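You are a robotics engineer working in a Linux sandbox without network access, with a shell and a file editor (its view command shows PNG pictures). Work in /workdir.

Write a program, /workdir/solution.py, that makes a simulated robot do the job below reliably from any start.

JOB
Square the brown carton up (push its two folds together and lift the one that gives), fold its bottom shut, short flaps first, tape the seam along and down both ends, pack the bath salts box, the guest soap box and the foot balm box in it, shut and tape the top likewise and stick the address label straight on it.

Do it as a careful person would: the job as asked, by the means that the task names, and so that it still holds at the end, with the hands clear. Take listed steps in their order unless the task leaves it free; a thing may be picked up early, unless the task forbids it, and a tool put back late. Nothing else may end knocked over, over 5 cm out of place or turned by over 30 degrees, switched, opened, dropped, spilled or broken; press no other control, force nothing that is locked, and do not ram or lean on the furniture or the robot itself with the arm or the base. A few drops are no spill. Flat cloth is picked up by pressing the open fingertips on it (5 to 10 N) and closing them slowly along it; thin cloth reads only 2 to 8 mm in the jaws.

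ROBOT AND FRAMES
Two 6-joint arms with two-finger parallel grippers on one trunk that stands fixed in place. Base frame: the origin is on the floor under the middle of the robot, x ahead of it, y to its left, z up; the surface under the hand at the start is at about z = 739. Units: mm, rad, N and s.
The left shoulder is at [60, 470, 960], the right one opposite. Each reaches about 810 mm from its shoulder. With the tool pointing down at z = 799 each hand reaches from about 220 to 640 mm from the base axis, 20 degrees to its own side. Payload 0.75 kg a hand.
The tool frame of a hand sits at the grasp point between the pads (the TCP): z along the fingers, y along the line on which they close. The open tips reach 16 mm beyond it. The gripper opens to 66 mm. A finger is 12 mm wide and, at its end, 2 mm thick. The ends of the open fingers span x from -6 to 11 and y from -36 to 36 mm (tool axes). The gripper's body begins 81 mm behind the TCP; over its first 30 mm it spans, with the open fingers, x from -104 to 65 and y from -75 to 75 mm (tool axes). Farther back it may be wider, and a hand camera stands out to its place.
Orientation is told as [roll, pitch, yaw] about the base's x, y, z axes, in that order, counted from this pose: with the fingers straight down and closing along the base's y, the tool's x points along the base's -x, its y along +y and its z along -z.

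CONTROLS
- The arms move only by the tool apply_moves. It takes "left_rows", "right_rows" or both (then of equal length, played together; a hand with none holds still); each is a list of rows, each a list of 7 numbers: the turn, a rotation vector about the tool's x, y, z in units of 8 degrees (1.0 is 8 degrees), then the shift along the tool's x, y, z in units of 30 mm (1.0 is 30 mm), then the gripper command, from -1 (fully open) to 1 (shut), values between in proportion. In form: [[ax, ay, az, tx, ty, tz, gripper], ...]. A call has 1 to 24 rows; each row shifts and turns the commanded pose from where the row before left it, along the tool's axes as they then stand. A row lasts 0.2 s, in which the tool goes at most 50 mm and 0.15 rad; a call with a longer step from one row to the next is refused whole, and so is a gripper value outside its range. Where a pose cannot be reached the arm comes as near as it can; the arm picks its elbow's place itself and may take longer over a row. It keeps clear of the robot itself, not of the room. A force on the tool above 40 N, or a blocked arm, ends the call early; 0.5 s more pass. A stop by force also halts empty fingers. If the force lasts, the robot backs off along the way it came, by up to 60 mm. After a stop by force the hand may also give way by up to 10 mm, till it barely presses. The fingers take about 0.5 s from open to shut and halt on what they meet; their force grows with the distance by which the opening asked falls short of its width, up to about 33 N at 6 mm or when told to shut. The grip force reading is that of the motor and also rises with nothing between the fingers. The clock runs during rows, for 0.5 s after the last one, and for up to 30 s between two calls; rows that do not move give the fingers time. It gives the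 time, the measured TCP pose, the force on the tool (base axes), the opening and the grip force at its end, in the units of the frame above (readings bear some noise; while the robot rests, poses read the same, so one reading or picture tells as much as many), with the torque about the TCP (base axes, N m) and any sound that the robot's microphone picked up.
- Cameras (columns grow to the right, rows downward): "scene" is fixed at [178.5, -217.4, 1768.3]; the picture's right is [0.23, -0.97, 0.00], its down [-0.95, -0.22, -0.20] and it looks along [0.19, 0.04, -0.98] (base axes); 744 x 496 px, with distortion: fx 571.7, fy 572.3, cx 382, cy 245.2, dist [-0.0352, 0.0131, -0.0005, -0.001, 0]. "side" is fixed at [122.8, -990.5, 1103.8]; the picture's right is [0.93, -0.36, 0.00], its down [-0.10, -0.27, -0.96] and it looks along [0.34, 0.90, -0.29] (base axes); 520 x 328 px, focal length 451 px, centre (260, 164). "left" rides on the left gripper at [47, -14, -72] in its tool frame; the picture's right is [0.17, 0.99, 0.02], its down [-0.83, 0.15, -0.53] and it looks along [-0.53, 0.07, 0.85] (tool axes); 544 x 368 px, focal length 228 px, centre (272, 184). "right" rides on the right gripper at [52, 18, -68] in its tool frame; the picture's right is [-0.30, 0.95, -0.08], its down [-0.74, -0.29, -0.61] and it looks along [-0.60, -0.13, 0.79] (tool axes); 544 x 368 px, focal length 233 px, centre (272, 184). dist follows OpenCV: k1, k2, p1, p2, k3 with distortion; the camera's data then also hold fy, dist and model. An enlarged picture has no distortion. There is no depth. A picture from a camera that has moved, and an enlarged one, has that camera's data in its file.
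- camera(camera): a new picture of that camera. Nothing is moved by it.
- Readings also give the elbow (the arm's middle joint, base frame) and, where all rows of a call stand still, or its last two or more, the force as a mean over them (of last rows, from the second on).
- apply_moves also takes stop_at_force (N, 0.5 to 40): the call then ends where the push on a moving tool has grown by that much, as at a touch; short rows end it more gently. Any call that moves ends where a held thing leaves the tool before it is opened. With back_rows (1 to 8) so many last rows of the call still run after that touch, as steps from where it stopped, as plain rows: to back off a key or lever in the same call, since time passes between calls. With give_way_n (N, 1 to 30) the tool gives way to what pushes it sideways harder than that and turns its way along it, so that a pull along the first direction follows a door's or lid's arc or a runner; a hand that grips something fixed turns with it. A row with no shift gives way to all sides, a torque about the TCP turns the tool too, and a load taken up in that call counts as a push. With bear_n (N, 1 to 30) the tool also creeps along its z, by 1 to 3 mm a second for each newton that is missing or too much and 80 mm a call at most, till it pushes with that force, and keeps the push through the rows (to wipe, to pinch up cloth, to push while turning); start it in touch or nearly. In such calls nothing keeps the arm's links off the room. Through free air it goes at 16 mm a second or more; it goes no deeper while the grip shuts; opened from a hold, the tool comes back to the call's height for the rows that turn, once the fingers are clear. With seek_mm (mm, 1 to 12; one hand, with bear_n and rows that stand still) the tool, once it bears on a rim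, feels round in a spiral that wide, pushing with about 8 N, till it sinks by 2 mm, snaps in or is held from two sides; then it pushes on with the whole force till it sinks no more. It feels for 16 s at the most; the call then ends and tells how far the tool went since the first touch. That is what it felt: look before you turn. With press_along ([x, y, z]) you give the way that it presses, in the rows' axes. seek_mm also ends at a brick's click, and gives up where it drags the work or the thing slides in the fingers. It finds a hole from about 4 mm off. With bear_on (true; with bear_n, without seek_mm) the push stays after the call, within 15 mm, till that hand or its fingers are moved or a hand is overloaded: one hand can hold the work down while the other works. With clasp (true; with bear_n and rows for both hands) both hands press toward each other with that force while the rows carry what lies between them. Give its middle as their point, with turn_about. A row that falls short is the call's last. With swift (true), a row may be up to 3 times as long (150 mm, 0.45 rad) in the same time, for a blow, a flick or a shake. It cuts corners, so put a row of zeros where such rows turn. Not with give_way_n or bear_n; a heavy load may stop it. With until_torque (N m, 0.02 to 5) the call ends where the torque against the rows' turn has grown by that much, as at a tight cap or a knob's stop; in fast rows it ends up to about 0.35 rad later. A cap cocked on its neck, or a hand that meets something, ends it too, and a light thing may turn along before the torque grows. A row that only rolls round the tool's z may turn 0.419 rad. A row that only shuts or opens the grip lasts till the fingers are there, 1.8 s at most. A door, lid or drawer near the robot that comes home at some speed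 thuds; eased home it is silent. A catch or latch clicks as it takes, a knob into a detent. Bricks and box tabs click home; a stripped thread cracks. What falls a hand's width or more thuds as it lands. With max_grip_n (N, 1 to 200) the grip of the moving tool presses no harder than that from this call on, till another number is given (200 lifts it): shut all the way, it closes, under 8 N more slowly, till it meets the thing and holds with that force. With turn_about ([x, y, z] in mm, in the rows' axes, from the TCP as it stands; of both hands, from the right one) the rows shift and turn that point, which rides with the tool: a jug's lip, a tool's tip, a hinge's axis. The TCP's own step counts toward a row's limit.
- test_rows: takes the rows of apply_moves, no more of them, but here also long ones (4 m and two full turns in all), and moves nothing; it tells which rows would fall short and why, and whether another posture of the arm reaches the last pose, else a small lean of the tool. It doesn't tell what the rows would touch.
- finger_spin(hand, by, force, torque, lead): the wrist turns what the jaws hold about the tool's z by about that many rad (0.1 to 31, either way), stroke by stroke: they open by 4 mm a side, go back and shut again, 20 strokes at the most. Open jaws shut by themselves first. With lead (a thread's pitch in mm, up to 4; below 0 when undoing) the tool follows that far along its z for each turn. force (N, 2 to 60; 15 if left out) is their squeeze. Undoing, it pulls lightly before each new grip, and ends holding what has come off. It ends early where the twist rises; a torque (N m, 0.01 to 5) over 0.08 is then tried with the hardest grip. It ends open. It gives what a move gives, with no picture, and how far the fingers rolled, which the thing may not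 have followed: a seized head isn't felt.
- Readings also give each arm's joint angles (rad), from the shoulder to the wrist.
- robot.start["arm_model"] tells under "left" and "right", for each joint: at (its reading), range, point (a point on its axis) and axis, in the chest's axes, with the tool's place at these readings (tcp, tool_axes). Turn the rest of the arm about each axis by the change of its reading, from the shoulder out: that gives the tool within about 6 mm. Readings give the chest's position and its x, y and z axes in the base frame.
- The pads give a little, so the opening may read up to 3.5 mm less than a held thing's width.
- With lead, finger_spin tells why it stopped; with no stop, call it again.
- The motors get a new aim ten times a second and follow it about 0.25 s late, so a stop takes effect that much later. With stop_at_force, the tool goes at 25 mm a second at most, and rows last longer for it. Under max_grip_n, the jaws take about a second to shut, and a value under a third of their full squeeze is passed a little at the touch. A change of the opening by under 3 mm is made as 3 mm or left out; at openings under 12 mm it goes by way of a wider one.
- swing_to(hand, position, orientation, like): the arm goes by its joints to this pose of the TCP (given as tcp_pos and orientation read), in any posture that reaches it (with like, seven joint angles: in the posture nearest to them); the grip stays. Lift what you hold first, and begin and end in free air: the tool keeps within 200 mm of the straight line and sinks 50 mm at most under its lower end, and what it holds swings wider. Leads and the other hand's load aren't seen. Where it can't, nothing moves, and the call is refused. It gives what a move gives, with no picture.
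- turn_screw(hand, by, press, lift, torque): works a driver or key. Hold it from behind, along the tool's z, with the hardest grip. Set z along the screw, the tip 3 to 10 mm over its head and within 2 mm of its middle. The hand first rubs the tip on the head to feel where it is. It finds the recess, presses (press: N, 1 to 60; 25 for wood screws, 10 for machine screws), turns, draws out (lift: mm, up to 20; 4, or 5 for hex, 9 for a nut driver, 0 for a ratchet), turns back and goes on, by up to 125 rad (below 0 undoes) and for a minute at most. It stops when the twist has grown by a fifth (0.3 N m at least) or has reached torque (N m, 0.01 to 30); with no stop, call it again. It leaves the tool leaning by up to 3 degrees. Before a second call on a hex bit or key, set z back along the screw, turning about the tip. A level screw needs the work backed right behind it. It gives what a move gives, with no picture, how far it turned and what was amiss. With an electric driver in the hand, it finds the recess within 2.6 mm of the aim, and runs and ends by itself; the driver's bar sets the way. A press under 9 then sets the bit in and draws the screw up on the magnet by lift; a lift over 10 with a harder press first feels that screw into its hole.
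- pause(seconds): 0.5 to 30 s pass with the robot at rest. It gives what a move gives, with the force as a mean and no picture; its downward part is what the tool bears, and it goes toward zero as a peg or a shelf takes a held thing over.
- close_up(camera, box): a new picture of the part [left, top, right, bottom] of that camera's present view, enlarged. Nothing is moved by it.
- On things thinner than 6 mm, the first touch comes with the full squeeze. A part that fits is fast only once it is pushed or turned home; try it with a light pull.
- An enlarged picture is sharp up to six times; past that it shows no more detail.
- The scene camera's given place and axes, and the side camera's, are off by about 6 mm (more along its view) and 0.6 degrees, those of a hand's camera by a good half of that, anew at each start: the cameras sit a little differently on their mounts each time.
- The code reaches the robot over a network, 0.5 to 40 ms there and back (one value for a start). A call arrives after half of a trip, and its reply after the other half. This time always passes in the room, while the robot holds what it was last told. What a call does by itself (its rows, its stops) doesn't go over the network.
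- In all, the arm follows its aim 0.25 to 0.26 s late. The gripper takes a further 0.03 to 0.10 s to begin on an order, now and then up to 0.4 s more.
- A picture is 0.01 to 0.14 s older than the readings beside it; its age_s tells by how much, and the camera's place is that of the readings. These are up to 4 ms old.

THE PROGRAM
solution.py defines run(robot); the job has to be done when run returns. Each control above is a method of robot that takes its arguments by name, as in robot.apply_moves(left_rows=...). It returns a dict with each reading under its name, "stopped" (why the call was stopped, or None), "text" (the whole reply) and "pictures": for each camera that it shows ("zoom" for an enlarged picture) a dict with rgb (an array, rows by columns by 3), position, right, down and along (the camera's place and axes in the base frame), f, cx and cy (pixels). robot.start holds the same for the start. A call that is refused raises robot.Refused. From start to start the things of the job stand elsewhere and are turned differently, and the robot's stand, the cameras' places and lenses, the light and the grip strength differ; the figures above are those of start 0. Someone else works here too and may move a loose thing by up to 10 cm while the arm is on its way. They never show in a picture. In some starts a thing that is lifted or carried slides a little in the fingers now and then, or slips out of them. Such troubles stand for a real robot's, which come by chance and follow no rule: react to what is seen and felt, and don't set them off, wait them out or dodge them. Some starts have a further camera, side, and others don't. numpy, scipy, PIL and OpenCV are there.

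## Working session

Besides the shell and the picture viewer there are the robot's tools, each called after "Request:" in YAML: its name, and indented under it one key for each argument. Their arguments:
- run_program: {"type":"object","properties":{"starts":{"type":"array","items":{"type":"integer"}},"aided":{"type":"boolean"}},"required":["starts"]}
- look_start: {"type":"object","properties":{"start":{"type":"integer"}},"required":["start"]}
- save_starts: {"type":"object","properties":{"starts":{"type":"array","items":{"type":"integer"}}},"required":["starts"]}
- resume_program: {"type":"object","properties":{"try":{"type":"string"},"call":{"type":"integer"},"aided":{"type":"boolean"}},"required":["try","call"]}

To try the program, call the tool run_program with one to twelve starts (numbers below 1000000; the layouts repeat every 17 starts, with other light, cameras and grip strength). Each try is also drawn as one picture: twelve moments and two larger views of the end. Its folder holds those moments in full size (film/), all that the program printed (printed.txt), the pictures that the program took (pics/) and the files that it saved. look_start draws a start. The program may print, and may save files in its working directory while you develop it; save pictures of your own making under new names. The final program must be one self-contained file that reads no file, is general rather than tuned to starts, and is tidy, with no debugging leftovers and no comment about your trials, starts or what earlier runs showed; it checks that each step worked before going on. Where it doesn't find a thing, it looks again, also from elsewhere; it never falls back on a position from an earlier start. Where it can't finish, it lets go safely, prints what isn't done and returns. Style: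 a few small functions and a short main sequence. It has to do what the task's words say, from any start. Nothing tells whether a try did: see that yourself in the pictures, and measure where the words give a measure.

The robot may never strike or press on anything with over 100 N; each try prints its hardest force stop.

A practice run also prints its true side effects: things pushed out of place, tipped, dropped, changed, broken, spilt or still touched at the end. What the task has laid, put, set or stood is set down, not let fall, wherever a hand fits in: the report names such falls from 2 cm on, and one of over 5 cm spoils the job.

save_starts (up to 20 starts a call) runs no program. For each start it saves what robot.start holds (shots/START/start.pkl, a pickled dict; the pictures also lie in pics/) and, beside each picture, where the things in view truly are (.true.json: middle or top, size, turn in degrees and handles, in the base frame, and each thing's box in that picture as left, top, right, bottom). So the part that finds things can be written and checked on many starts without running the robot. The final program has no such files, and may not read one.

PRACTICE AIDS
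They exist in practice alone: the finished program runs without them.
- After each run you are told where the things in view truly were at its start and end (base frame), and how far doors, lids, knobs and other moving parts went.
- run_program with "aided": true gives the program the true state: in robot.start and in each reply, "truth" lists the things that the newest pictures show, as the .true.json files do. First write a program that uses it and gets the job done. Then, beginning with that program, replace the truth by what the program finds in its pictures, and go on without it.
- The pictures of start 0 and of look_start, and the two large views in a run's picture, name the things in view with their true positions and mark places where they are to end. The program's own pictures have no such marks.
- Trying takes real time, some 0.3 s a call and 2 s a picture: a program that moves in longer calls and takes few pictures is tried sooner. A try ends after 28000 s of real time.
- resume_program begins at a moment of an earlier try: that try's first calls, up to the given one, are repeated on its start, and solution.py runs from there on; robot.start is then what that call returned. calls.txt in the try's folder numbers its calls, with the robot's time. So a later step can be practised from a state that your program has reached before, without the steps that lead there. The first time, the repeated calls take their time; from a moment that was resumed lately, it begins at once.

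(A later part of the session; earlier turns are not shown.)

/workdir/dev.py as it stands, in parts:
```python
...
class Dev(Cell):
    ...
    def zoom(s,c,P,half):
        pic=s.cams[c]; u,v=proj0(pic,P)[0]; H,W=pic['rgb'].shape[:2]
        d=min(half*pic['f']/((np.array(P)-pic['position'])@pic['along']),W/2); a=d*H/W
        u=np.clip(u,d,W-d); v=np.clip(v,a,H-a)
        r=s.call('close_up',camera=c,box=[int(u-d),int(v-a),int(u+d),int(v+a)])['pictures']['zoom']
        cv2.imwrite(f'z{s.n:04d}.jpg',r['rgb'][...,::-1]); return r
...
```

View /workdir/w/b1.png

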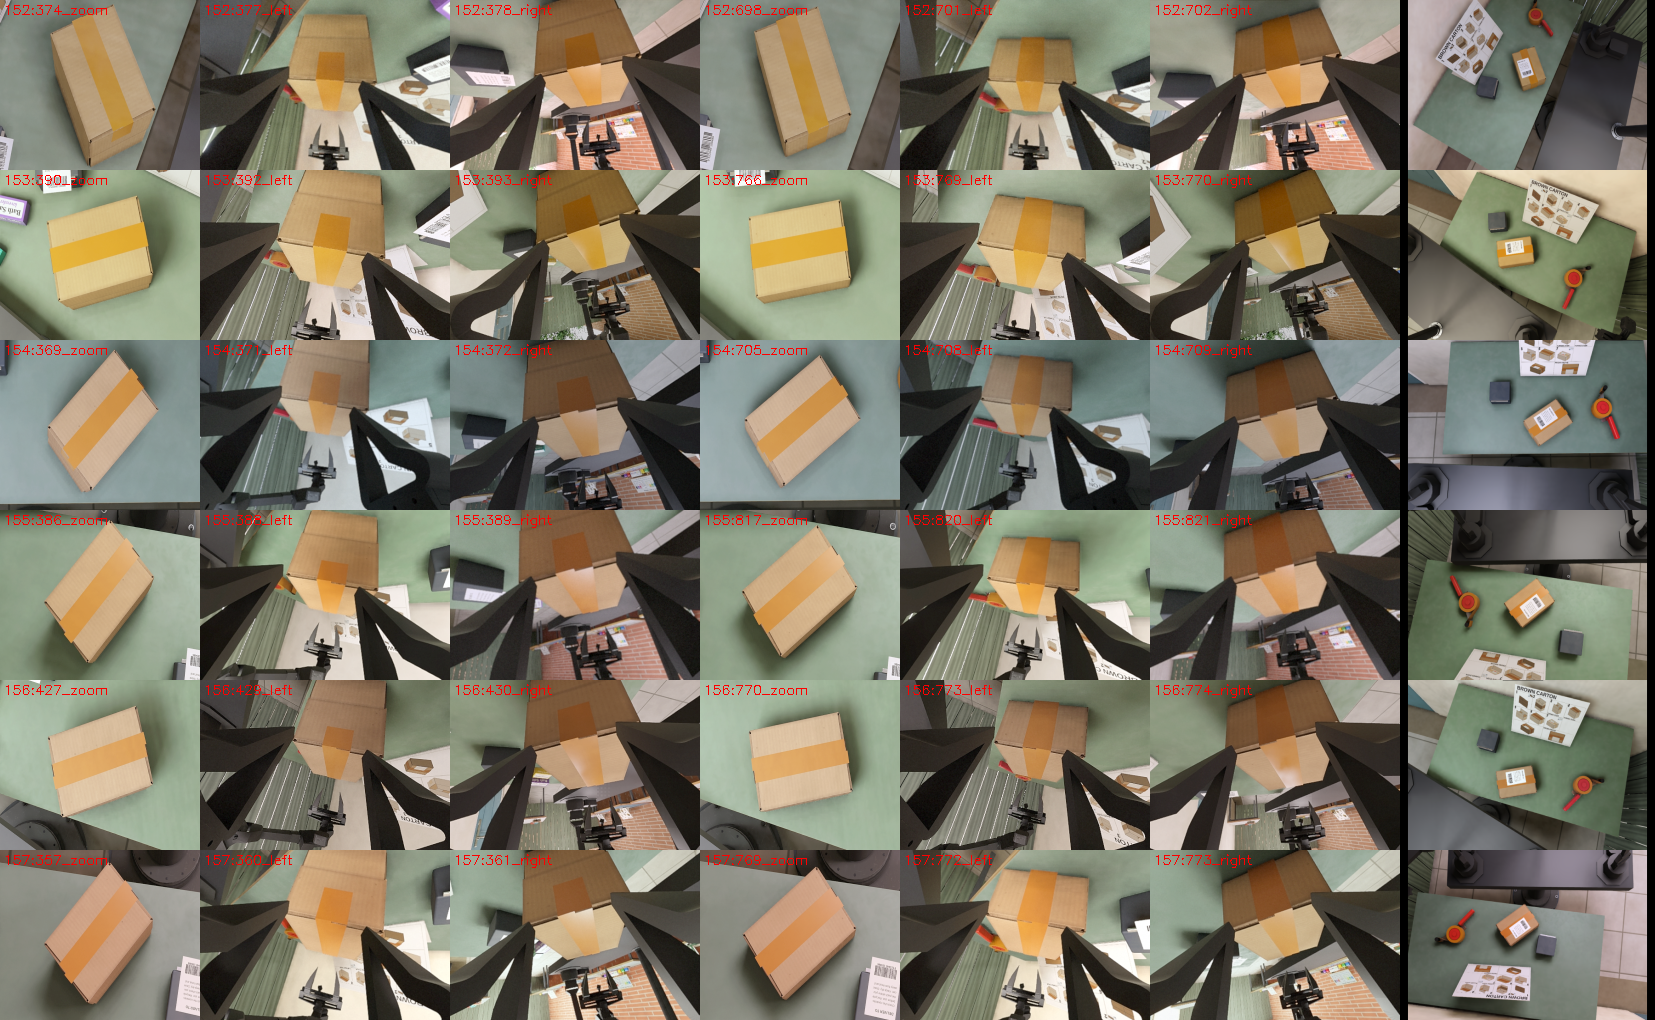

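View /workdir/w/b2.png

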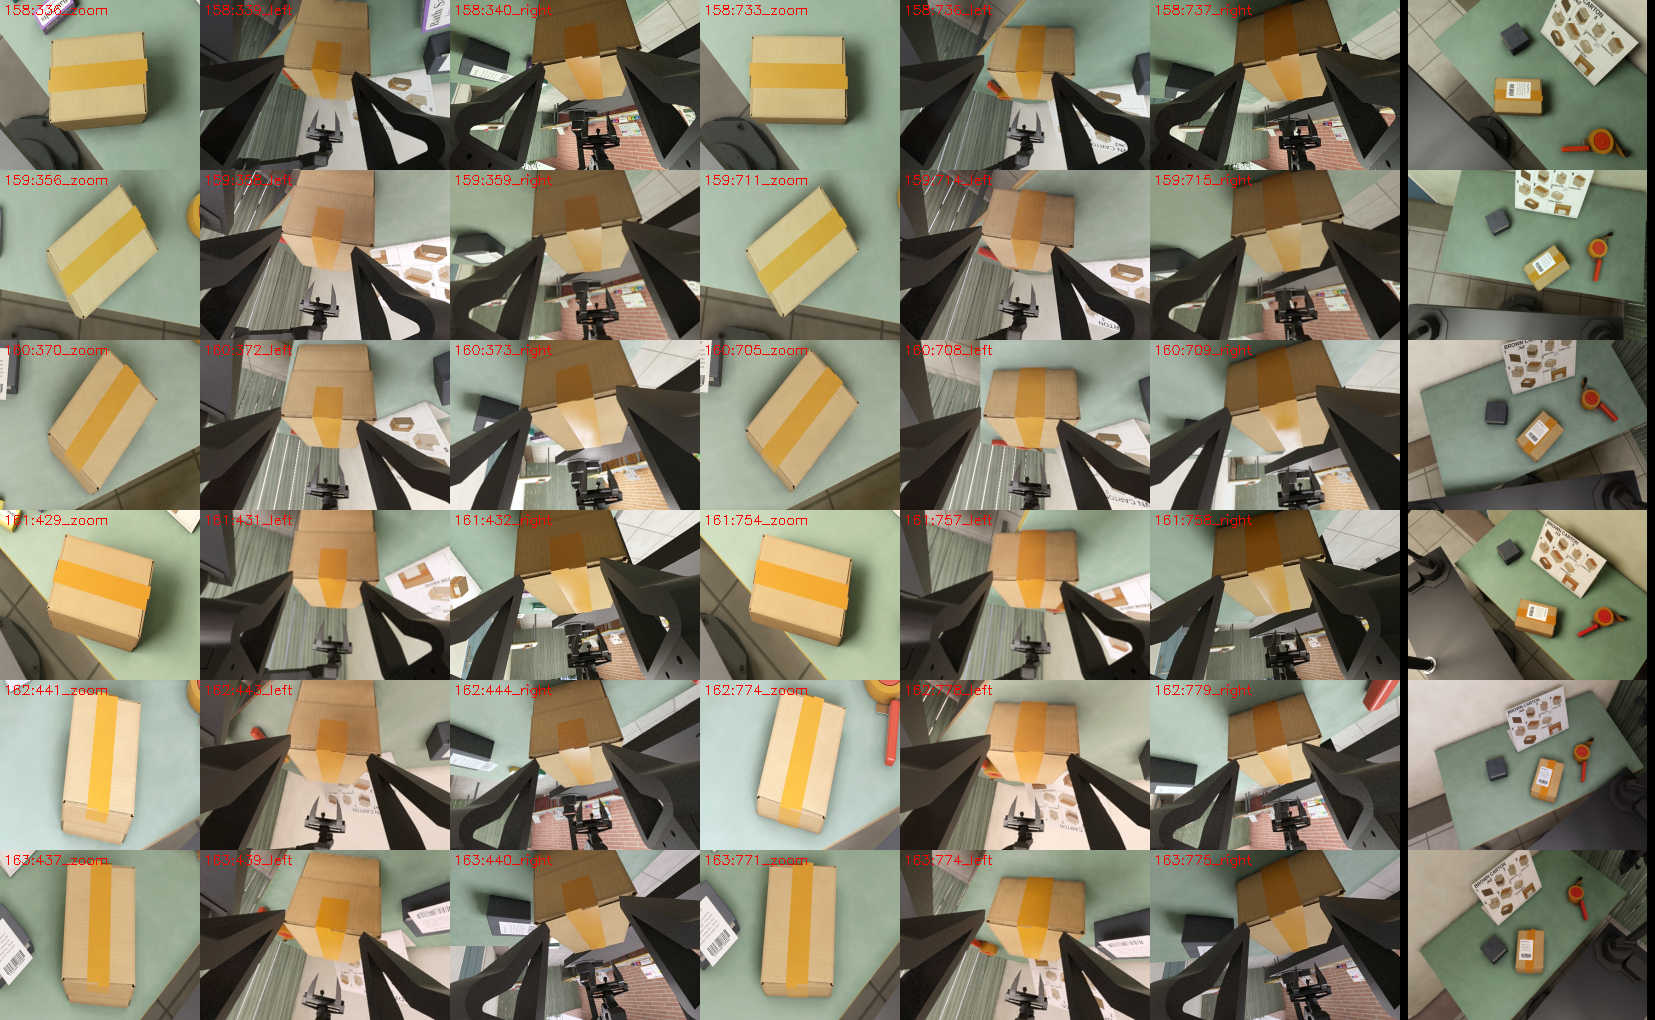

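```bash
cd /workdir && python3 -c "
import cv2,glob,numpy as np
rows=[]
for s,n in [(155,386),(155,741),(156,352),(157,700),(161,355)]:
    fs=sorted(glob.glob(f'runs/142_start{s}/pics/*.png'))
    sel=[f for f in fs if n<=int(f.split('/')[-1].split('_')[0])<=n+6][:3]
    ims=[]
    for f in sel:
        im=cv2.resize(cv2.imread(f),(380,260),interpolation=cv2.INTER_AREA)
        im=(255*(im/255.)**0.7).astype(np.uint8)
        cv2.putText(im,f'{s}:'+f.split('/')[-1],(3,14),0,0.5,(0,0,255),1); ims.append(im)
    rows.append(np.hstack(ims))
cv2.imwrite('w/a.png',np.vstack(rows))
"; grep -n "^def \|^class " solution.py | sed -n 1,400p | cut -c1-110
```

```text
15:class Failed(Exception):
19:class NoRoom(Failed):
23:class Unseen(Failed):
27:class Mishap(Failed):
33:def turn(axis, degrees):
37:def rotvec(R):
41:def norm(v):
45:def unit(v):
49:def sin(degrees):
53:def cos(degrees):
57:def heading(degrees):
61:def bearing(v):
65:def wrap(degrees, period=360):
69:def leaning(toward, tilt, roll=0):
76:def tips_at(point, R):
81:def tips_of(pose):
85:def shifted(pose, by):
89:def between(a, b, t):
100:def about_y(a):
104:def about_z(a):
108:def outward(hand, point):
113:def forward(hand, q):
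120:def postures(hand, pose):
134:def stretch(hand, pose):
139:def eased(hand, pose, length=580):
148:def nearest(hand, pose, q):
153:def nudged(hand, pose, q, by):
159:def leeway(q):
164:def follow(hand, q, path):
178:def best_posture(hand, path):
184:def place_with_wrist(hand, q, point):
199:def block(origin, R, low, high):
204:def finger_blocks(pose, width):
210:def body_blocks(hand, pose):
221:def gaps(some, others):
232:def hand_blocks(hand, pose, width=66):
236:def gap(some, others):
240:def corners(blocks):
254:class Arms:
415:def friction_lead(hand, q, rising, load):
424:def force_lead(hand, q, force):
430:def swing(hand, q, goal, height, loaded):
446:def as_paths(left, right):
450:def thinned(hand, way, pace):
459:def row_count(a, b, step, angle):
469:class View:
513:def sample(image, pixels):
519:def depths(blocks, eye, points):
530:def rims(blocks, eye, step):
544:def placed(blocks, number, local):
549:def edges(view, pose, blocks, inside, reach, inner, step):
579:def misses(view, pose, blocks, match):
586:def softened(miss, scale):
591:def fit(scenery, guess, doubt, reaches, inner=False, step=6, also=lambda x: []):
610:class Eyes:
641:def corrected(view, mount, offsets):
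654:class Carton(collections.namedtuple("Carton", "middle axes corner flaps", defaults=[90, (0,) * 8])):
679:def lying(x, y, table, yaw, corner=2):
688:def patches(view, mask, height, smooth=3):
700:def flat_mask(view):
704:def find_flat(view, table):
721:def filled(view, mask, gap_mm):
727:def pale(view):
736:def is_card(view, place):
741:def find_box(view, name, floor):
761:def hull(shape, pixels):
765:def refind_box(view, name, box, floor):
782:def disc(pose, middle, radius, low, high, count):
791:def gun_blocks(pose):
796:def refind_gun(view, gun):
807:def fit_gun(view, mask, pose, guess, doubt):
822:def widest_patch(view, mask, height):
829:def gun_around(view, part, place, attitude):
836:def find_fallen_gun(view, table):
851:def find_gun(view, table):
857:def label_blocks(pose, droop=0):
867:def refind_label(view, label, droop=0):
875:def find_label(view, height, expected=None, droop=0):
884:def find_leaflet(view, table):
897:def find_table(view, table):
917:def viewpoints(hand, camera, target, q, count=8):
937:def fingertip_gauge(views):
953:def calibrate(arms, eyes, views, flat):
984:def best(options, margins, enough, what):
1002:class Cell(Arms):
1071:def survey(cell):
1096:def let_go(cell):
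1114:def persistent(step):
1132:def box_grasp(box, tilt, roll, side):
1139:def carried(pose, old, new):
1145:def grasps(box):
1149:def descend(cell, hand, pose):
1158:def lift_box(cell, hand, name, box, path):
1172:def pick_box(cell, hand, name, plan):
1192:def set_box(cell, hand, pose, height=900):
1208:def move_box(cell, hand, name, spots, keep_clear, also=lambda spot: ()):
1236:def shared_spots():
1243:def clear_boxes(cell, needed, *but):
1261:def flat_block(frame, rim=0):
1265:def flat_frame(cell, flat):
1269:def pin_pose(frame, axes, inward=0, height=0):
1274:def pin_axes(cell, frame):
1284:def fold_pose(frame, angle, out=0):
1291:def squaring_room(cell, flat):
1298:def squaring_margins(cell, flat):
1309:def squaring_spot(cell):
1320:def see_lying(cell, angles, flat):
1333:def shove(cell, goal):
1362:def slide_flat(cell):
1378:def lies_still(cell):
1383:def pin_ledge(cell, axes):
1402:def slip_under(cell, frame):
1420:def raise_fold(cell, frame):
1431:def lift_fold(cell):
1454:def hook_pose(tube, roll, out=0):
1462:def stand_up(cell, goal):
1493:def push_square(cell):
1508:def set_down(cell):
1521:def square_up(cell):
1537:def standing(cell, x, y, yaw, corner=90, flaps=(0,) * 8):
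1543:def hinge(carton, side):
1549:def flap_angle(view, carton, side, expected):
1561:def fit_standing(cell, view, place, flaps, reach):
1576:def find_standing(cell, view, expected):
1593:def see_standing(cell, *changes):
1600:def pinch_pose(frame, axes, angle, radius=44):
1605:def on_flap(frame, angle, off=0):
1611:def astride(frame, axes, point, width=66):
1616:def across(carton, side):
1621:def bend_flap(cell, side, angle):
1636:def push_short_flaps(cell):
1652:def crease(cell, side):
1670:def hold_pose(carton, along=-80):
1675:def end_pinch(carton, side, angle, out=0):
1682:def turn_long_flap(cell, side, angle):
1693:def fold_long_flap(cell, side):
1707:def spread_long_flaps(cell):
1717:def hold_shut(cell):
1730:def fold_short_flaps(cell):
1747:def fold_flaps(cell):
1765:def gun_grasp(gun, tilt, twist=0):
1772:def gun_lift(gun, tilt, twist, slid):
1786:def plan_lift(cell, gun, slid=0):
1795:def lift_gun(cell, path):
1808:def put_hanging_gun(cell):
1814:def righting_path(cell, share, y, x, back, roll):
1827:def right_gun(cell):
1849:def grasp_gun(cell, unconfirmed):
1857:def pick_gun(cell):
1875:def put_gun(cell, place, slid=6):
1888:def move_gun(cell, place):
1894:def return_gun(cell):
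1904:def clear_gun(cell, needed):
1917:def gun_at(carton, along, height, lean, aside=3):
1924:def holding(cell, gun):
1929:def see_held_gun(cell, doubt, droops=(0,)):
1943:def roller_path(cell, steps):
1956:def steady_pose(carton):
1961:def roll(cell, steps, speed=50):
1969:def roller_place(cell, hold=None):
1974:def feel_top(cell):
1979:def centre_roller(cell):
1985:def lift_left_hand(cell):
1993:def tape_up_and_along(cell):
2002:def steady_carton(cell):
2011:def flattest(cell, along, height, aside):
2018:def tape_down_and_cut(cell):
2030:def withdraw_gun(cell):
2041:def fetch_gun(cell):
2050:def tape_seam(cell):
2061:def tape_shows(view, carton, places):
2069:def is_taped(cell):
2087:def clasp_poses(middle, yaw, angle=0, off=0, evenly=False):
2095:def carry(cell, steps, evenly=False):
2107:def clasps(carton):
2112:def workplace_margins(cell, carton):
2130:def find_workplace(cell, upright):
2139:def working_room(carton):
2143:def shifting_steps(old, new):
2150:def reach_clasp(cell, steps, evenly=False):
2154:def in_place(cell, slack=1):
2158:def keep_in_place(cell, *expected):
2176:def see_on_its_side(cell):
2190:def rolling_steps(old, new, rolled):
2197:def turn_over(cell):
2228:def packing_grasp(name, box):
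2233:def turned_away(box):
2238:def packing_margins(cell, name, box):
2245:def stowing_path(carton, name, half):
2253:def is_packed(cell, name, let_go_inside=False):
2268:def hand_over(cell, name):
2283:def pack_box(cell, name):
2310:def pack(cell):
2319:def label_grasp(label, askew, roll, back, up, dip):
2325:def label_spot(carton):
2329:def label_paths(label, spot, askew, roll, dip):
2336:def plan_label(cell):
2348:def dab_pose(carton, *place):
2353:def draw_forward(cell, distance):
2364:def take_label(cell):
2392:def stick_label(cell):
2418:def shut_and_tape(cell):
2425:def seal(cell):
2430:def run(robot):
```

View /workdir/w/a.png

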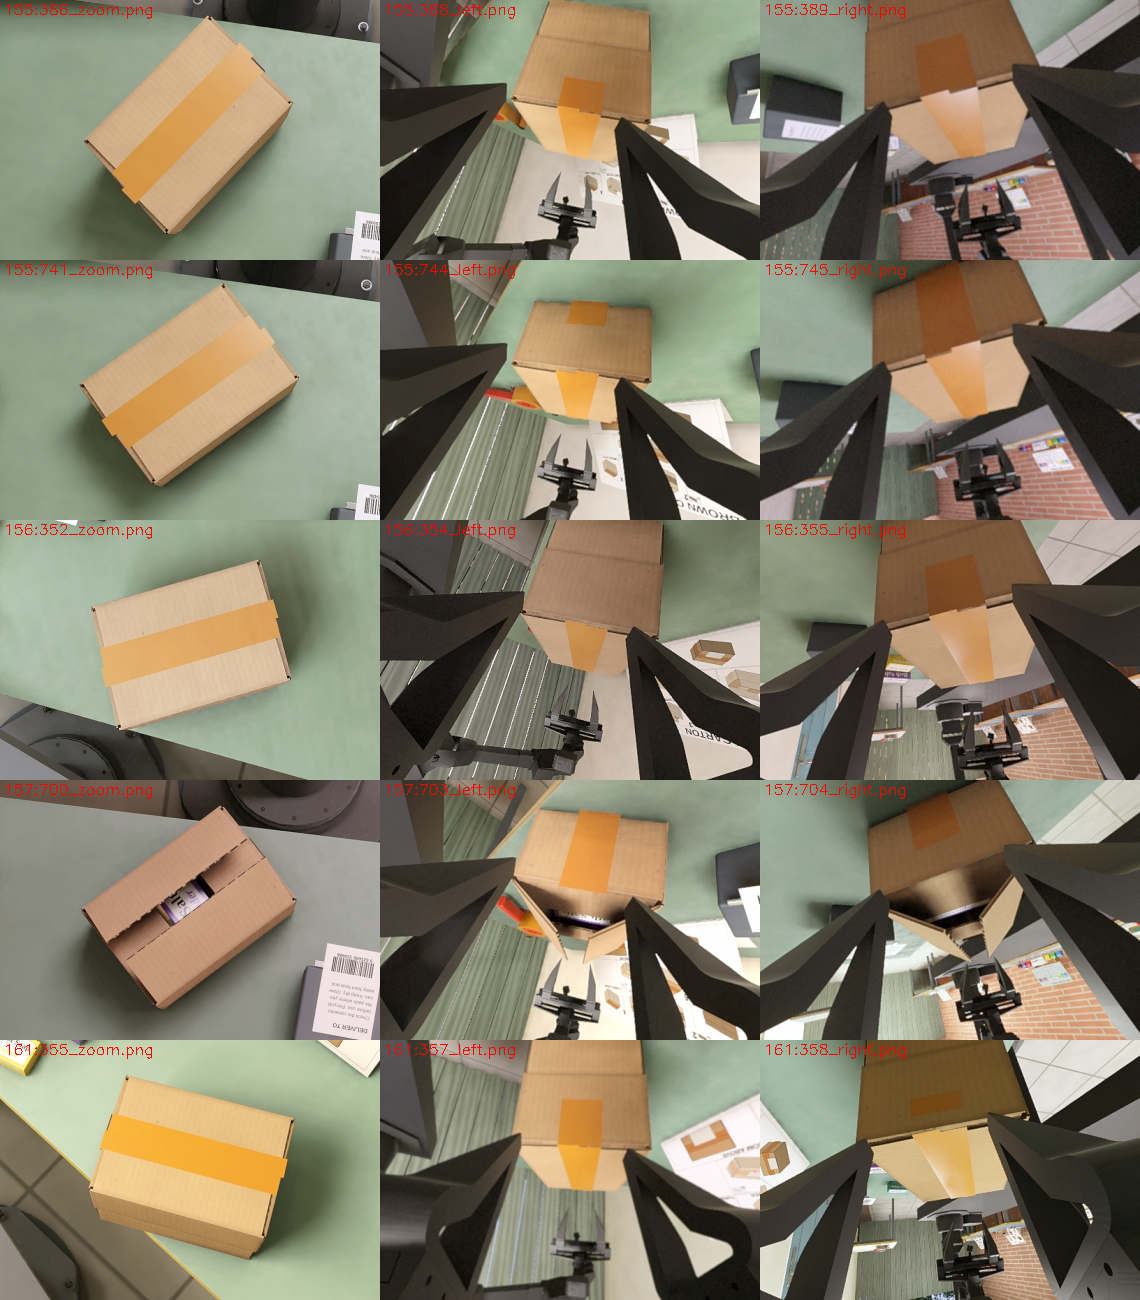

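```bash
cd /workdir && sed -n 1912,2085p solution.py; sed -n 2415,2445p solution.py; sed -n 1096,1130p solution.py
```

```text
    if gap(cell.solids["gun"], needed) < 5:
        shifts = sorted(itertools.product(range(-60, 61, 20), range(0, -221, -20), [0]), key=norm)
        move_gun(cell, best((shifted(cell.gun_home, by) for by in shifts), margins, 15, "lay the tape gun aside"))


def gun_at(carton, along, height, lean, aside=3):
    """The upright gun with its roller at a place by the seam; the lean is positive with the handle ahead."""
    bend = max(lean, 0) / 14  # leaning ahead, it bends the wrist aside
    R = about_z(carton.yaw) @ about_y(-lean) @ turn(X, bend) @ np.column_stack([-Z, X, -Y])
    return carton.at(along, aside + 2 * bend, height) - R @ ROLLER, R


def holding(cell, gun):
    """The pose of the right hand that brings the gun in it into a pose."""
    return carried(cell.gun_hold, ORIGIN, gun)


def see_held_gun(cell, doubt, droops=(0,)):
    """How the gun sits in the fingers; None if that is far from how it should."""
    hand, before = cell.pose("right"), cell.gun_hold
    extent = corners(gun_blocks(carried(ORIGIN, before, hand)))
    view = cell.eyes.look("scene", np.r_[extent + [40, 40, 0], extent - [40, 40, 0]])

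    def hold(x):
        return before[0] + x[:3], turn(x[3:], 1) @ before[1]

    x, seen = max((fit_gun(view, view.mask(AMBER) | view.mask(RED), lambda x: carried(ORIGIN, hold(x), hand),
                           [0, 0, 0, 0, droop, 0], doubt) for droop in droops), key=lambda result: result[1])
    return hold(x) if seen > 0.3 and x[0] > -18 and abs(x[4]) < 15 else None


def roller_path(cell, steps):
    return [holding(cell, gun_at(cell.carton, *step)) for step in steps]


READY = [(END + 22, TOP, -25), (END + 22, 30, -36)]
DABS = [(END - overlap, height + rise, -44) for height in (10, 29, 48) for overlap, rise in ((-2, 6), (30, 0))]
UPWARD = [(END - 20, 60, -46), (END - 16, TOP + 6, -46), (END - 15, TOP + 18, -38), (94, TOP + 10, -20)]
ONTO = [(92, TOP - 15, -12, -5), (40, TOP - 15, 0, -5)]
ALONG = [(-20, TOP - 15, 12, -6), (-70, TOP - 15, 22, -4)]
OVER = [(-108, TOP - 15, 40, -1), (-END - 4, TOP - 8, 54, 1), (-END - 12, TOP - 8, 56, 1), (-END - 4, 40, 61, 1)]
DOWNWARD = [(-END - 4, 44), (-END + 24, 45), (-END + 28, 34), (-END + 29, 24), (-END + 30, 14)]


def steady_pose(carton):
    """The left hand on the far flap, beside the gun's way."""
    return tips_at(carton.at(0, 52, HALF_HEIGHT[0] + CARD), leaning(heading(carton.yaw - 42), 64))


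def roll(cell, steps, speed=50):
    """Run the roller through places by the seam. Tells what was heard."""
    cell.sounds.clear()
    if not cell.move(right=roller_path(cell, steps), speed=speed):
        raise Mishap("the tape gun was stopped on its way")
    return cell.sounds


def roller_place(cell, hold=None):
    gun = carried(ORIGIN, hold or cell.gun_hold, cell.pose("right"))
    return cell.carton.axes.T @ (gun[0] + gun[1] @ ROLLER - cell.carton.middle)


def feel_top(cell):
    """Correct the height of the gun in the fingers while its roller stands on the carton."""
    cell.gun_hold = shifted(cell.gun_hold, (roller_place(cell)[2] - TOP) * carried(ORIGIN, cell.gun_hold, cell.pose("right"))[1][2])


def centre_roller(cell):
    """Make up for how far the play in the wrist has let the roller get aside of the seam."""
    if hold := see_held_gun(cell, [4, 4, 8, 2, 2, 2]):
        cell.gun_hold = shifted(cell.gun_hold, np.clip(roller_place(cell, hold)[1] - 3, -20, 20) * Z)


def lift_left_hand(cell):
    if cell.push["left"].any():
        cell.bear("left", 0)
        cell.shift(40 * Z)
        cell.grip["left"] = 1
        cell.move(shifted(steady_pose(cell.carton), 40 * Z + 130 * heading(cell.carton.yaw + 135)))


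def tape_up_and_along(cell):
    """Dab a strip onto the right end wall and draw it along the seam."""
    roll(cell, DABS + UPWARD)
    roll(cell, ONTO)
    lift_left_hand(cell)
    feel_top(cell)
    roll(cell, ALONG)


def steady_carton(cell):
    steady = steady_pose(cell.carton)
    steady = shifted(steady, max(0, stretch("left", steady) - 584) * (cell.carton.axes @ [-1, 0.3, 0]))
    cell.move(shifted(steady, 25 * Z))
    cell.settle(shifted(steady, 25 * Z), within=4)
    cell.move(cell.leading("left", shifted(steady, -2 * Z)), speed=60)
    cell.bear("left", 11)


def flattest(cell, along, height, aside):
    """A step with the gun as flat as there is room for; the flatter it lies, the less its push pries the jaws open."""
    steps = [(along, height, lean, aside) for lean in range(74, 59, -2)]
    return next((step for step, pose in zip(steps, roller_path(cell, steps))
                 if gap(hand_blocks("right", pose), TRUNK) > 18 and stretch("right", pose) < 562), steps[-1])


def tape_down_and_cut(cell):
    """Roll the strip down the left end wall, twice over, and tip the gun till its blade cuts."""
    roll(cell, OVER)
    if roller_place(cell)[2] > 45:  # it still hangs on the edge
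        roll(cell, [(-END - 24, TOP, 52), (-END - 16, 40, 58), OVER[-1]])
    centre_roller(cell)
    roll(cell, [flattest(cell, *step, aside) for aside in (-6, 7) for step in DOWNWARD])
    for lean in 46, 40, 34:
        if "snap" in roll(cell, [(*DOWNWARD[-1], lean)]):
            break


def withdraw_gun(cell):
    along, _, height = np.clip(roller_place(cell) * [1.35, 1, 1], -150, 150)
    roll(cell, [(along, height + 6, -along / 4.5), (along, TOP + 40, -along / 5)])
    lift_left_hand(cell)
    cell.park("left")
    roll(cell, [(x, TOP + 50, -x / 10) for x in (max(along, 0), 90)], 150)
    if not cell.holds_gun():
        raise Mishap("the tape gun slipped out of the fingers")
    put_gun(cell, cell.gun_home if cell.carton.flaps[4] else cell.gun)


def fetch_gun(cell):
    pick_gun(cell)
    cell.reach(right=roller_path(cell, READY + UPWARD + ONTO + ALONG + OVER), height=1080)
    cell.gun_hold = see_held_gun(cell, [5, 1.5, 4, 1, 8, 1], (0, -8, 8))
    if not cell.gun_hold:
        put_hanging_gun(cell)
        raise Mishap("the tape gun slid in the fingers")


def tape_seam(cell):
    """Fetch the gun, tape the seam that the left hand holds shut, and lay the gun down again."""
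    fetch_gun(cell)
    cell.bear("left", 14)  # any stop of an arm has taken the load off
    with contextlib.suppress(Mishap):
        tape_up_and_along(cell)
        steady_carton(cell)
        tape_down_and_cut(cell)
    withdraw_gun(cell)


def tape_shows(view, carton, places):
    """For places (along, height) on the tape's way, whether they are of another tint than the card beside them, or gleam."""
    rgb = sample(view.rgb, view.pixels(np.array([[carton.at(x, y, z) for y in (-11, -6, 6, 11, -48, -40, 40, 48)] for x, z in places])))
    tape, card = np.median(rgb[:, :4], axis=1) + 0.01, np.sort(rgb[:, 4:], axis=1)[:, 2] + 0.01  # a dark finger may hide one side
    tint, gleam = tape[:, 2] / tape[:, 0] - card[:, 2] / card[:, 0], tape[:, 0] - card[:, 0]
    return (np.abs(tint) > 0.08) | (gleam > np.where(np.array(places)[:, 1] > 50, 0.03, 0.07))


def is_taped(cell):
    """Look whether the tape runs along the seam and down both ends."""
    cell.park()
    carton = see_standing(cell)
    shown = [tape_shows(cell.eyes.around(carton.middle, 170), carton, [(x, TOP - 14) for x in range(-100, 101, 10)]).mean()]
    cell.reach(eased("left", tips_at(carton.at(-185, 0, 90), leaning(heading(carton.yaw - 15), 33))),
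               eased("right", tips_at(carton.at(165, 0, 92), leaning(-carton.axes[:, 0], 27))), left_width=66, right_width=66, height=1000)
    for hand, end in ("left", -1), ("right", 1):
        shown.append(tape_shows(cell.eyes.look(hand), carton, [(end * (END - 12), z) for z in range(23, 44, 5)]).mean())
    cell.park()
    return min(shown) > 0.8


# ---------------------------------------------------------------- placing the carton and turning it over

PIVOT, CLASP = -24, 6

# ---------------------------------------------------------------- the job

@persistent
def shut_and_tape(cell):
    hold_shut(cell)
    tape_seam(cell)
    if not is_taped(cell):
        raise Mishap("the tape does not cover the seam and both ends")


def seal(cell):
    fold_flaps(cell)
    shut_and_tape(cell)


def run(robot):
    cell = Cell(robot)
    steps = [(survey, "finding the things"), (square_up, "squaring the carton up"), (seal, "shutting and taping the bottom"),
             (turn_over, "turning the carton over"), (pack, "packing the boxes"), (seal, "shutting and taping the top"),
             (stick_label, "sticking the label on"), (return_gun, "putting the tape gun back")]
    try:
        while steps:
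            steps[0][0](cell)
            cell.park()
            del steps[0]
    except (Failed, robot.Refused) as reason:
        with contextlib.suppress(Failed, robot.Refused):
            let_go(cell)
        print(f"Stopped because {reason}. Not done: {', '.join(what for _, what in steps)}.")
def let_go(cell):
    """Set down what the hands hold, unless it slips out first, and take them out of the way."""
    regardless = contextlib.suppress(Mishap)
    with regardless:
        cell.bear("left", 0)
    if cell.holds_gun():
        with regardless:
            put_gun(cell, cell.gun)
    cell.push = {hand: 0 * Z for hand in HANDS}
    for hand in filter(cell.holds, HANDS):
        with regardless:
            cell.shift(**{hand: (cell.table + 10 - cell.tips(hand)[2]) * Z}, stop_at_force=12)
    cell.jaws(left=66, right=66)
    cell.shift(70 * Z, 70 * Z)
    with regardless:
        cell.park()


def persistent(step):
    """Makes a step, which has to begin with a look at its things, start anew after a mishap."""
    def repeated(cell, *arguments):
        for _ in range(6):
            try:
                return step(cell, *arguments)
            except Mishap:
                let_go(cell)
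        return step(cell, *arguments)

    return repeated


# ---------------------------------------------------------------- moving the boxes

BOX_GRIP = 12
```

```bash
cd /workdir && ls w | head -150 | tr '\n' ' '; ls w | grep -i leaf; ls runs/142_start155/pics | sed -n 1,10p
```

```text
D.npy __pycache__ a.png b.png b1.png b1.py b2.png b2.py c1.py cal1.py cal2.py cal3.py cal57.pkl cand0.pkl cand1.pkl cand_old0.pkl cand_old1.pkl cells.pkl col.py drop.py dry dry.txt e.py f.py f1.py f2.py f3.py f4.py f5.py fb.py final.py find1.py fit.py fr.py fr2.py fr3.py g1.py g10.py g11.py g12.py g2.py g3.py g4.py g5.py g6.py g7.py g8.py g9.py geo.py gun1.py gun2.py gun3.py gun4.py h.py k1.py k2.py keep.py l5.py l6.py l7.py lay.png lint.py low.pkl o.txt opt.py p1.py pk.py plan1.py plan2.py q.py r1.py r2.py r3.py s1.py sc0.png sc1.png sc2.png solution_121.py solution_126.py solution_131.py solution_141.py src_097 src_103 src_107 src_111 src_112 src_114 src_119 src_121 src_125 src_126 src_127 src_131 src_141 st.py stiff.py stop.py su.py sum.sh t.py t1.py t2.py t30.py t31.py t32.py t33.py t34.py t35.py t36.py t37.py t38.py t39.py t40.py t41.py t42.py t43.py t44.py t45.py t46.py t47.py t48.py t49.py t50.py t51.py t52.py tab.py tapesheet.py tp.py tr.py tube.py v.py v1.py v2.py variants.txt vv.py whole.py wholes.pkl work.py work2.py work3.py wp.pkl wp.py 000_left.json
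000_left.png
000_right.json
000_right.png
000_scene.json
000_scene.png
000_side.json
000_side.png
005_scene.json
005_scene.png
```

```bash
cd /workdir && grep -n "^END\|^TOP\|HALF_HEIGHT =\|END, \|TOP, \|TOP =" solution.py | head; sed -n 648,680p solution.py; python3 - <<'E'
import glob,cv2,numpy as np
# look for a stored close-up of the leaflet among the earliest runs
out=[]
for d in sorted(glob.glob('runs/00[1-4]_*')):
    for f in sorted(glob.glob(d+'/pics/*zoom.png'))[:30]:
        im=cv2.imread(f); hsv=cv2.cvtColor(im,cv2.COLOR_BGR2HSV)
        out.append((((hsv[...,1]<40)&(hsv[...,2]>170)).mean(),f,im.shape))
for o in sorted(out,reverse=True)[:10]: print(o)
E
```

```text
650:HALF_HEIGHT = 50.6, 46.7
1762:END, TOP = LONG / 2 + CARD + 12, HALF_HEIGHT[0] + CARD + 12
1947:READY = [(END + 22, TOP, -25), (END + 22, 30, -36)]
2022:        roll(cell, [(-END - 24, TOP, 52), (-END - 16, 40, 58), OVER[-1]])
2124:    for step in (END + 4, 22, -44), UPWARD[1], OVER[-1], (-END, 0, 58):

LONG, WIDE, CARD, FLAP = 220, 150, 3.6, 76.5
HALF_HEIGHT = 50.6, 46.7
BROWN = 38, 28, 0.16, 0.62, 0.12


class Carton(collections.namedtuple("Carton", "middle axes corner flaps", defaults=[90, (0,) * 8])):
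    """The axes run along the front wall, to the back and toward the first four flaps.
    Walls and flaps go in the order front, right, back, left."""

    @property
    def yaw(self):
        return bearing(self.axes[:, 0])

    def at(self, *place):
        return self.middle + self.axes @ place

    def blocks(self):
        blocks, side = [], about_z(self.corner) @ X
        for i, (along, at) in enumerate(((X, -side * WIDE), (side, X * LONG), (-X, side * WIDE), (-side, -X * LONG))):
            R = self.axes @ np.array([[along[0], -along[1], 0], [along[1], along[0], 0], Z])
            c = self.at(*at / 2) - R[:, 1] * CARD / 2
            half, height = (LONG, WIDE)[i % 2] / 2, HALF_HEIGHT[i % 2]
            blocks.append((c, R, np.array([half, CARD / 2, height])))
            for end, angle in (1, self.flaps[i]), (-1, self.flaps[i + 4]):
                F = R @ np.array([X, [0, cos(angle), end * sin(angle)], [0, -end * sin(angle), cos(angle)]])
                blocks.append((c + end * (height * R[:, 2] + FLAP / 2 * F[:, 2]), F,
                               np.array([half - CARD, CARD / 2, FLAP / 2])))
        return blocks


def lying(x, y, table, yaw, corner=2):
    """The carton on its front wall, whose middle is at x, y."""
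```

```bash
cd /workdir && ls runs | head -8; ls runs/$(ls runs | head -1)/ runs/$(ls runs | head -1)/pics 2>/dev/null | head -40; python3 - <<'E'
import glob,cv2,numpy as np
out=[]
for d in sorted(glob.glob('runs/142_*')):
    for f in sorted(glob.glob(d+'/pics/*_right.png')+glob.glob(d+'/pics/*_left.png'))[:12]:
        im=cv2.imread(f); hsv=cv2.cvtColor(im,cv2.COLOR_BGR2HSV)
        out.append((round(((hsv[...,1]<40)&(hsv[...,2]>190)).mean(),2),f))
for o in sorted(out,reverse=True)[:6]: print(o)
E
```

```text
002_start2
003_start3
004_start2
005_start1
006_start1
007_start8
008_start1
009_start1
runs/002_start2/:
calls.txt
film.png
printed.txt
solution.py
(np.float64(0.27), 'runs/142_start162/pics/039_right.png')
(np.float64(0.26), 'runs/142_start162/pics/036_right.png')
(np.float64(0.22), 'runs/142_start160/pics/014_left.png')
(np.float64(0.22), 'runs/142_start160/pics/000_left.png')
(np.float64(0.18), 'runs/142_start161/pics/034_right.png')
(np.float64(0.18), 'runs/142_start161/pics/000_right.png')
```

```bash
cd /workdir && python3 - <<'E'
import cv2,numpy as np
ims=[cv2.resize(cv2.imread(f),None,fx=1.5,fy=1.5,interpolation=cv2.INTER_CUBIC) for f in ['runs/142_start162/pics/039_right.png','runs/142_start161/pics/034_right.png']]
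cv2.imwrite('w/a.png',np.hstack(ims))
E
cat runs/142_start155/pics/388_left.json
```

```text
{"position": [225.0, 25.4, 1002.1], "right": [0.7173, 0.6637, -0.2117], "down": [0.392, -0.1333, 0.9103], "along": [0.5759, -0.7359, -0.3558], "f": 231.6, "cx": 272.0, "cy": 184.0, "age_s": 0.027}
```

View /workdir/w/a.png

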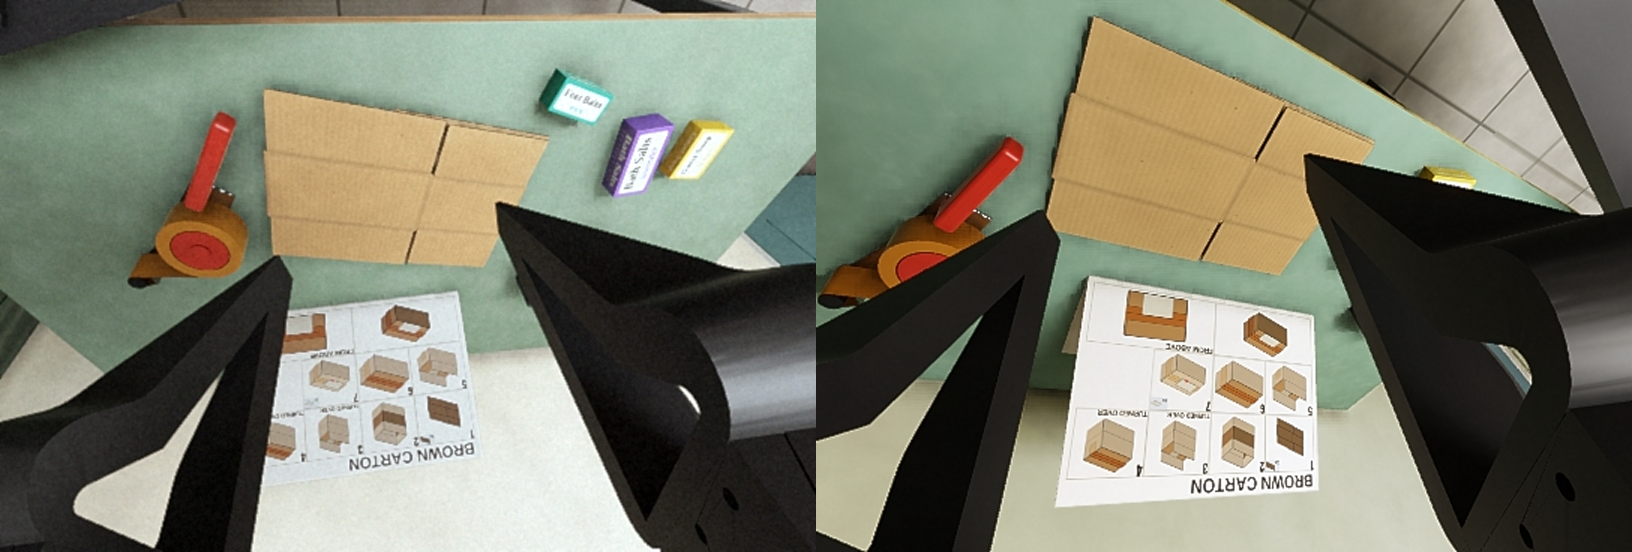

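```bash
cd /workdir && sed -n 1786,1903p solution.py; sed -n 1158,1206p solution.py; sed -n 2283,2316p solution.py; python3 - <<'E'
import cv2
im=cv2.imread('runs/142_start155/pics/744_left.png')[30:200,170:410]
cv2.imwrite('w/a.png',cv2.resize(im,None,fx=3,fy=3,interpolation=cv2.INTER_CUBIC))
E
```

```text
def plan_lift(cell, gun, slid=0):
    def margins(path):
        yield from cell.margins("right", path, cell.obstacles("gun", "trunk"))
        yield gap(hand_blocks("right", path[1]), TRUNK) - 18

    return best((gun_lift(gun, tilt, twist, slid) for tilt in (0, 10, 20, 28, 36, -12, -24, -36, -48) for twist in (0, 7, -7, 14, -14)),
                margins, 8, "grasp the tape gun")


def lift_gun(cell, path):
    """Take the gun up from where the hand waits over it. Tells whether it came along."""
    cell.arrive(right=path[1], speed=80)
    cell.jaws(right=0, force=12, rest=5)
    cell.gun_hold, cell.solids["gun"] = USUAL_HOLD, []
    if cell.move(right=path[2:-1], speed=80) and cell.jaws(right=0) and cell.move(right=path[-1]) and 18 < cell.width("right") < 26:
        cell.push["right"] = 4.3 * Z
        return True
    cell.jaws(right=66)
    cell.move(right=path[-1])
    return False


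def put_hanging_gun(cell):
    """Lay the gun down that hangs by the end of its handle."""
    way = outward("right", cell.gun_home[0] - 40 * Y)
    put_gun(cell, (np.r_[SHOULDER["right"][:2], cell.gun_home[0][2]] + 420 * way, about_z(bearing(way))), slid=76)


def righting_path(cell, share, y, x, back, roll):
    """The hand's path that draws a fallen gun to x, y by its handle, swings its nose outward and rolls it toward its right side."""
    middle, R = cell.gun
    handle, nose = middle + R @ (HANDLE - back * X), heading(bearing(R[:, 0]))
    spot, upright = np.array([x, y, handle[2] + 3]), leaning(nose, 0, roll)
    grasp, swivel = eased("right", (handle, upright)), share * wrap(bearing(outward("right", spot)) + 15 - bearing(nose))
    grasp = shifted(grasp, max(0, cell.table + 6 + 36 * abs(grasp[1][2, 1]) - tips_of(grasp)[2]) * Z)
    tip, rise = (share == 1) * np.array((78, 50) if R[2, 2] < -0.5 else (-50 * R[2, 1], 5))
    tipped = spot + rise * Z, about_z(swivel) @ turn(nose, tip) @ upright
    return ([shifted(grasp, -80 * grasp[1][:, 2]), grasp] + [(spot, about_z(angle) @ upright) for angle in np.linspace(0, swivel, 5)]
            + [tipped, shifted(tipped, -70 * tipped[1][:, 2])])


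def right_gun(cell):
    """Bring a fallen gun a step nearer to how it can be picked up, without lifting it off the table."""
    others = cell.obstacles("gun") + cell.carton.blocks()

    def margins(path):
        yield cell.on_table(path[2][0]) - 120
        yield gap(hand_blocks("right", path[1]), gun_blocks(cell.gun)[1:]) / 4 + 12  # a touch only shifts it
        yield from cell.margins("right", path, others)
        yield from (gap(gun_blocks(carried(shifted(cell.gun, path[2][0] - path[1][0]), path[2], pose)), others) for pose in path[2:-1])

    options = itertools.product((1, 0.5, 0), (-550, -620, -490), (490, 540, 440), (15, 40), (0, 180))
    path = best((righting_path(cell, *option) for option in options), margins, 10, "right the tape gun")
    cell.reach(right=path, right_width=66, height=1000)
    cell.settle(right=path[0], within=4)
    cell.arrive(right=path[1], within=4, speed=80)
    for force, poses in (12, path[2]), (200, path[3:-1]):
        if cell.jaws(right=0, force=force, rest=5) and cell.holds("right"):
            cell.move(right=poses, speed=80)
    cell.jaws(right=66)
    cell.shift(right=-70 * cell.aim["right"][1][:, 2])


def grasp_gun(cell, unconfirmed):
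    """Lift the gun that lies on its right side, once the hand's camera has confirmed its place. Tells whether it came along."""
    before, path = cell.gun, plan_lift(cell, cell.gun)
    cell.reach(right=path, right_width=66, height=1000)
    seen = refind_gun(cell.eyes.look("right"), cell.gun)
    return (seen or unconfirmed) and lift_gun(cell, [carried(pose, before, seen or before) for pose in path])


def pick_gun(cell):
    at_home = cell.gun is cell.gun_home
    for again in range(10):
        at_home = at_home and bool(cell.solids["gun"])
        if again or not cell.solids["gun"]:
            cell.park("right")
            cell.see_gun()
            cell.gun_home = cell.gun if at_home else cell.gun_home
        try:
            if cell.gun[1][2, 2] < 0.5:
                right_gun(cell)
            elif grasp_gun(cell, unconfirmed=again % 2):
                return
        except NoRoom:
            right_gun(cell)
    raise Failed("the tape gun could not be picked up")


def put_gun(cell, place, slid=6):
    """Lay the gun down, nose first."""
    path = plan_lift(cell, place, slid)[::-1]
    cell.reach(right=path, height=min(1080, cell.aim["right"][0][2] + 60))
    cell.arrive(right=shifted(path[1], 10 * Z), within=4)
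    cell.push["right"] = 0 * Z
    cell.move(right=path[1:-1], speed=60)
    cell.jaws(right=66)
    cell.move(right=path[-1])
    cell.gun, cell.solids["gun"] = place, gun_blocks(place)


@persistent
def move_gun(cell, place):
    pick_gun(cell)
    put_gun(cell, place)
    cell.park()


def return_gun(cell):
    """See to it that the gun lies where it was found."""
    for _ in range(4):
        cell.see_gun()
        if norm(cell.gun[0] - cell.gun_home[0]) < 32 and norm(rotvec(cell.gun[1] @ cell.gun_home[1].T)) < 18:
            return
        move_gun(cell, cell.gun_home)
    raise Failed("the tape gun does not lie in its place")


def lift_box(cell, hand, name, box, path):
    """Grip a box from above it and lift it. Tells whether it came along."""
    if not descend(cell, hand, path[0]):
        return False
    cell.jaws(force=BOX_GRIP, rest=5, **{hand: 0})
    cell.solids[name] = []
    cell.move(**{hand: [shifted(cell.leading(hand, path[1]), h * Z) for h in (0, 0, 0, 110)]})
    if cell.width(hand) > 1.5 * box[2][1]:
        return True
    cell.solids[name] = [box]
    cell.jaws(**{hand: 66})
    return False


def pick_box(cell, hand, name, plan):
    """Lift a box, once the hand's camera has confirmed its place. Gives the box as last seen and the hand's path.

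    plan(box) gives that path, from the grasp and the pose to lift from on."""
    for again in range(6):
        before, box = cell.solids[name], cell.see_box(name)
        grasp, unmoved = plan(box)[0], again and norm(box[0] - before[0][0]) < 2
        cell.reach(**{hand: [shifted(grasp, 70 * Z), grasp], hand + "_width": 66}, height=980)
        if box := refind_box(cell.eyes.look(hand), name, box, cell.table) or (unmoved and box):
            path = plan(box)
            if norm(rotvec(path[0][1].T @ grasp[1])) > 20:
                cell.reach(**{hand: [shifted(path[0], 70 * Z), path[0]]}, height=900)
            cell.arrive(**{hand: shifted(path[0], 32 * Z)})
            below = refind_box(cell.eyes.look(hand), name, box, cell.table)
            if (unmoved or below and norm(below[0] - box[0]) < 8) and lift_box(cell, hand, name, box, path):
                return box, path
        cell.park(hand)
    raise Failed(f"the {name} box could not be picked up")


def set_box(cell, hand, pose, height=900):
    """Carry a held box to where the hand has this pose, set it down and let go. Tells whether that place was free."""
    cell.reach(**{hand: [shifted(pose, 110 * Z), pose]}, height=height)
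    if not descend(cell, hand, shifted(pose, 10 * Z)):
        return False
    for _ in range(3):
        before = cell.pose(hand)[0][2]
        cell.shift(**{hand: -min(before - pose[0][2] + 5, 16) * Z}, speed=40)
        if cell.pose(hand)[0][2] < pose[0][2] + 1 or before - cell.pose(hand)[0][2] < 1:
            break
    cell.jaws(**{hand: 66})
    cell.shift(**{hand: 90 * Z})
    return True


def pack_box(cell, name):
    """Put a box in with the right hand; if that is stopped on the way, it takes the box back."""
    def plan(box):
        if min(packing_margins(cell, name, box)) < -9:
            raise Mishap(f"the {name} box has got out of reach")
        return [packing_grasp(name, turned_away(box))] * 2

    if is_packed(cell, name):
        return
    cell.review_boxes()
    hand_over(cell, name)
    box, (grasp, _) = pick_box(cell, "right", name, plan)
    above, path = shifted(grasp, 200 * Z - 30 * outward("right", box[0])), stowing_path(cell.carton, name, box[2])
    cell.move(right=above)
    cell.reach(right=path, height=1030)
    cell.settle(right=path[0])
    if lowered := cell.move(right=[cell.leading("right", pose) for pose in path[1:]], speed=70):
        cell.jaws(right=min(cell.width("right") + 9, 66))
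        cell.move(right=path[::-1], speed=100)
    else:
        cell.move(right=path[0], speed=100)
        set_box(cell, "right", grasp, 1030)
        cell.move(right=above)
    if not is_packed(cell, name, lowered):
        raise Mishap(f"the {name} box is not in the carton")


def pack(cell):
    for name in STOWAGE:
        pack_box(cell, name)
        cell.solids[name] = []
    cell.solids["carton"] = []
```

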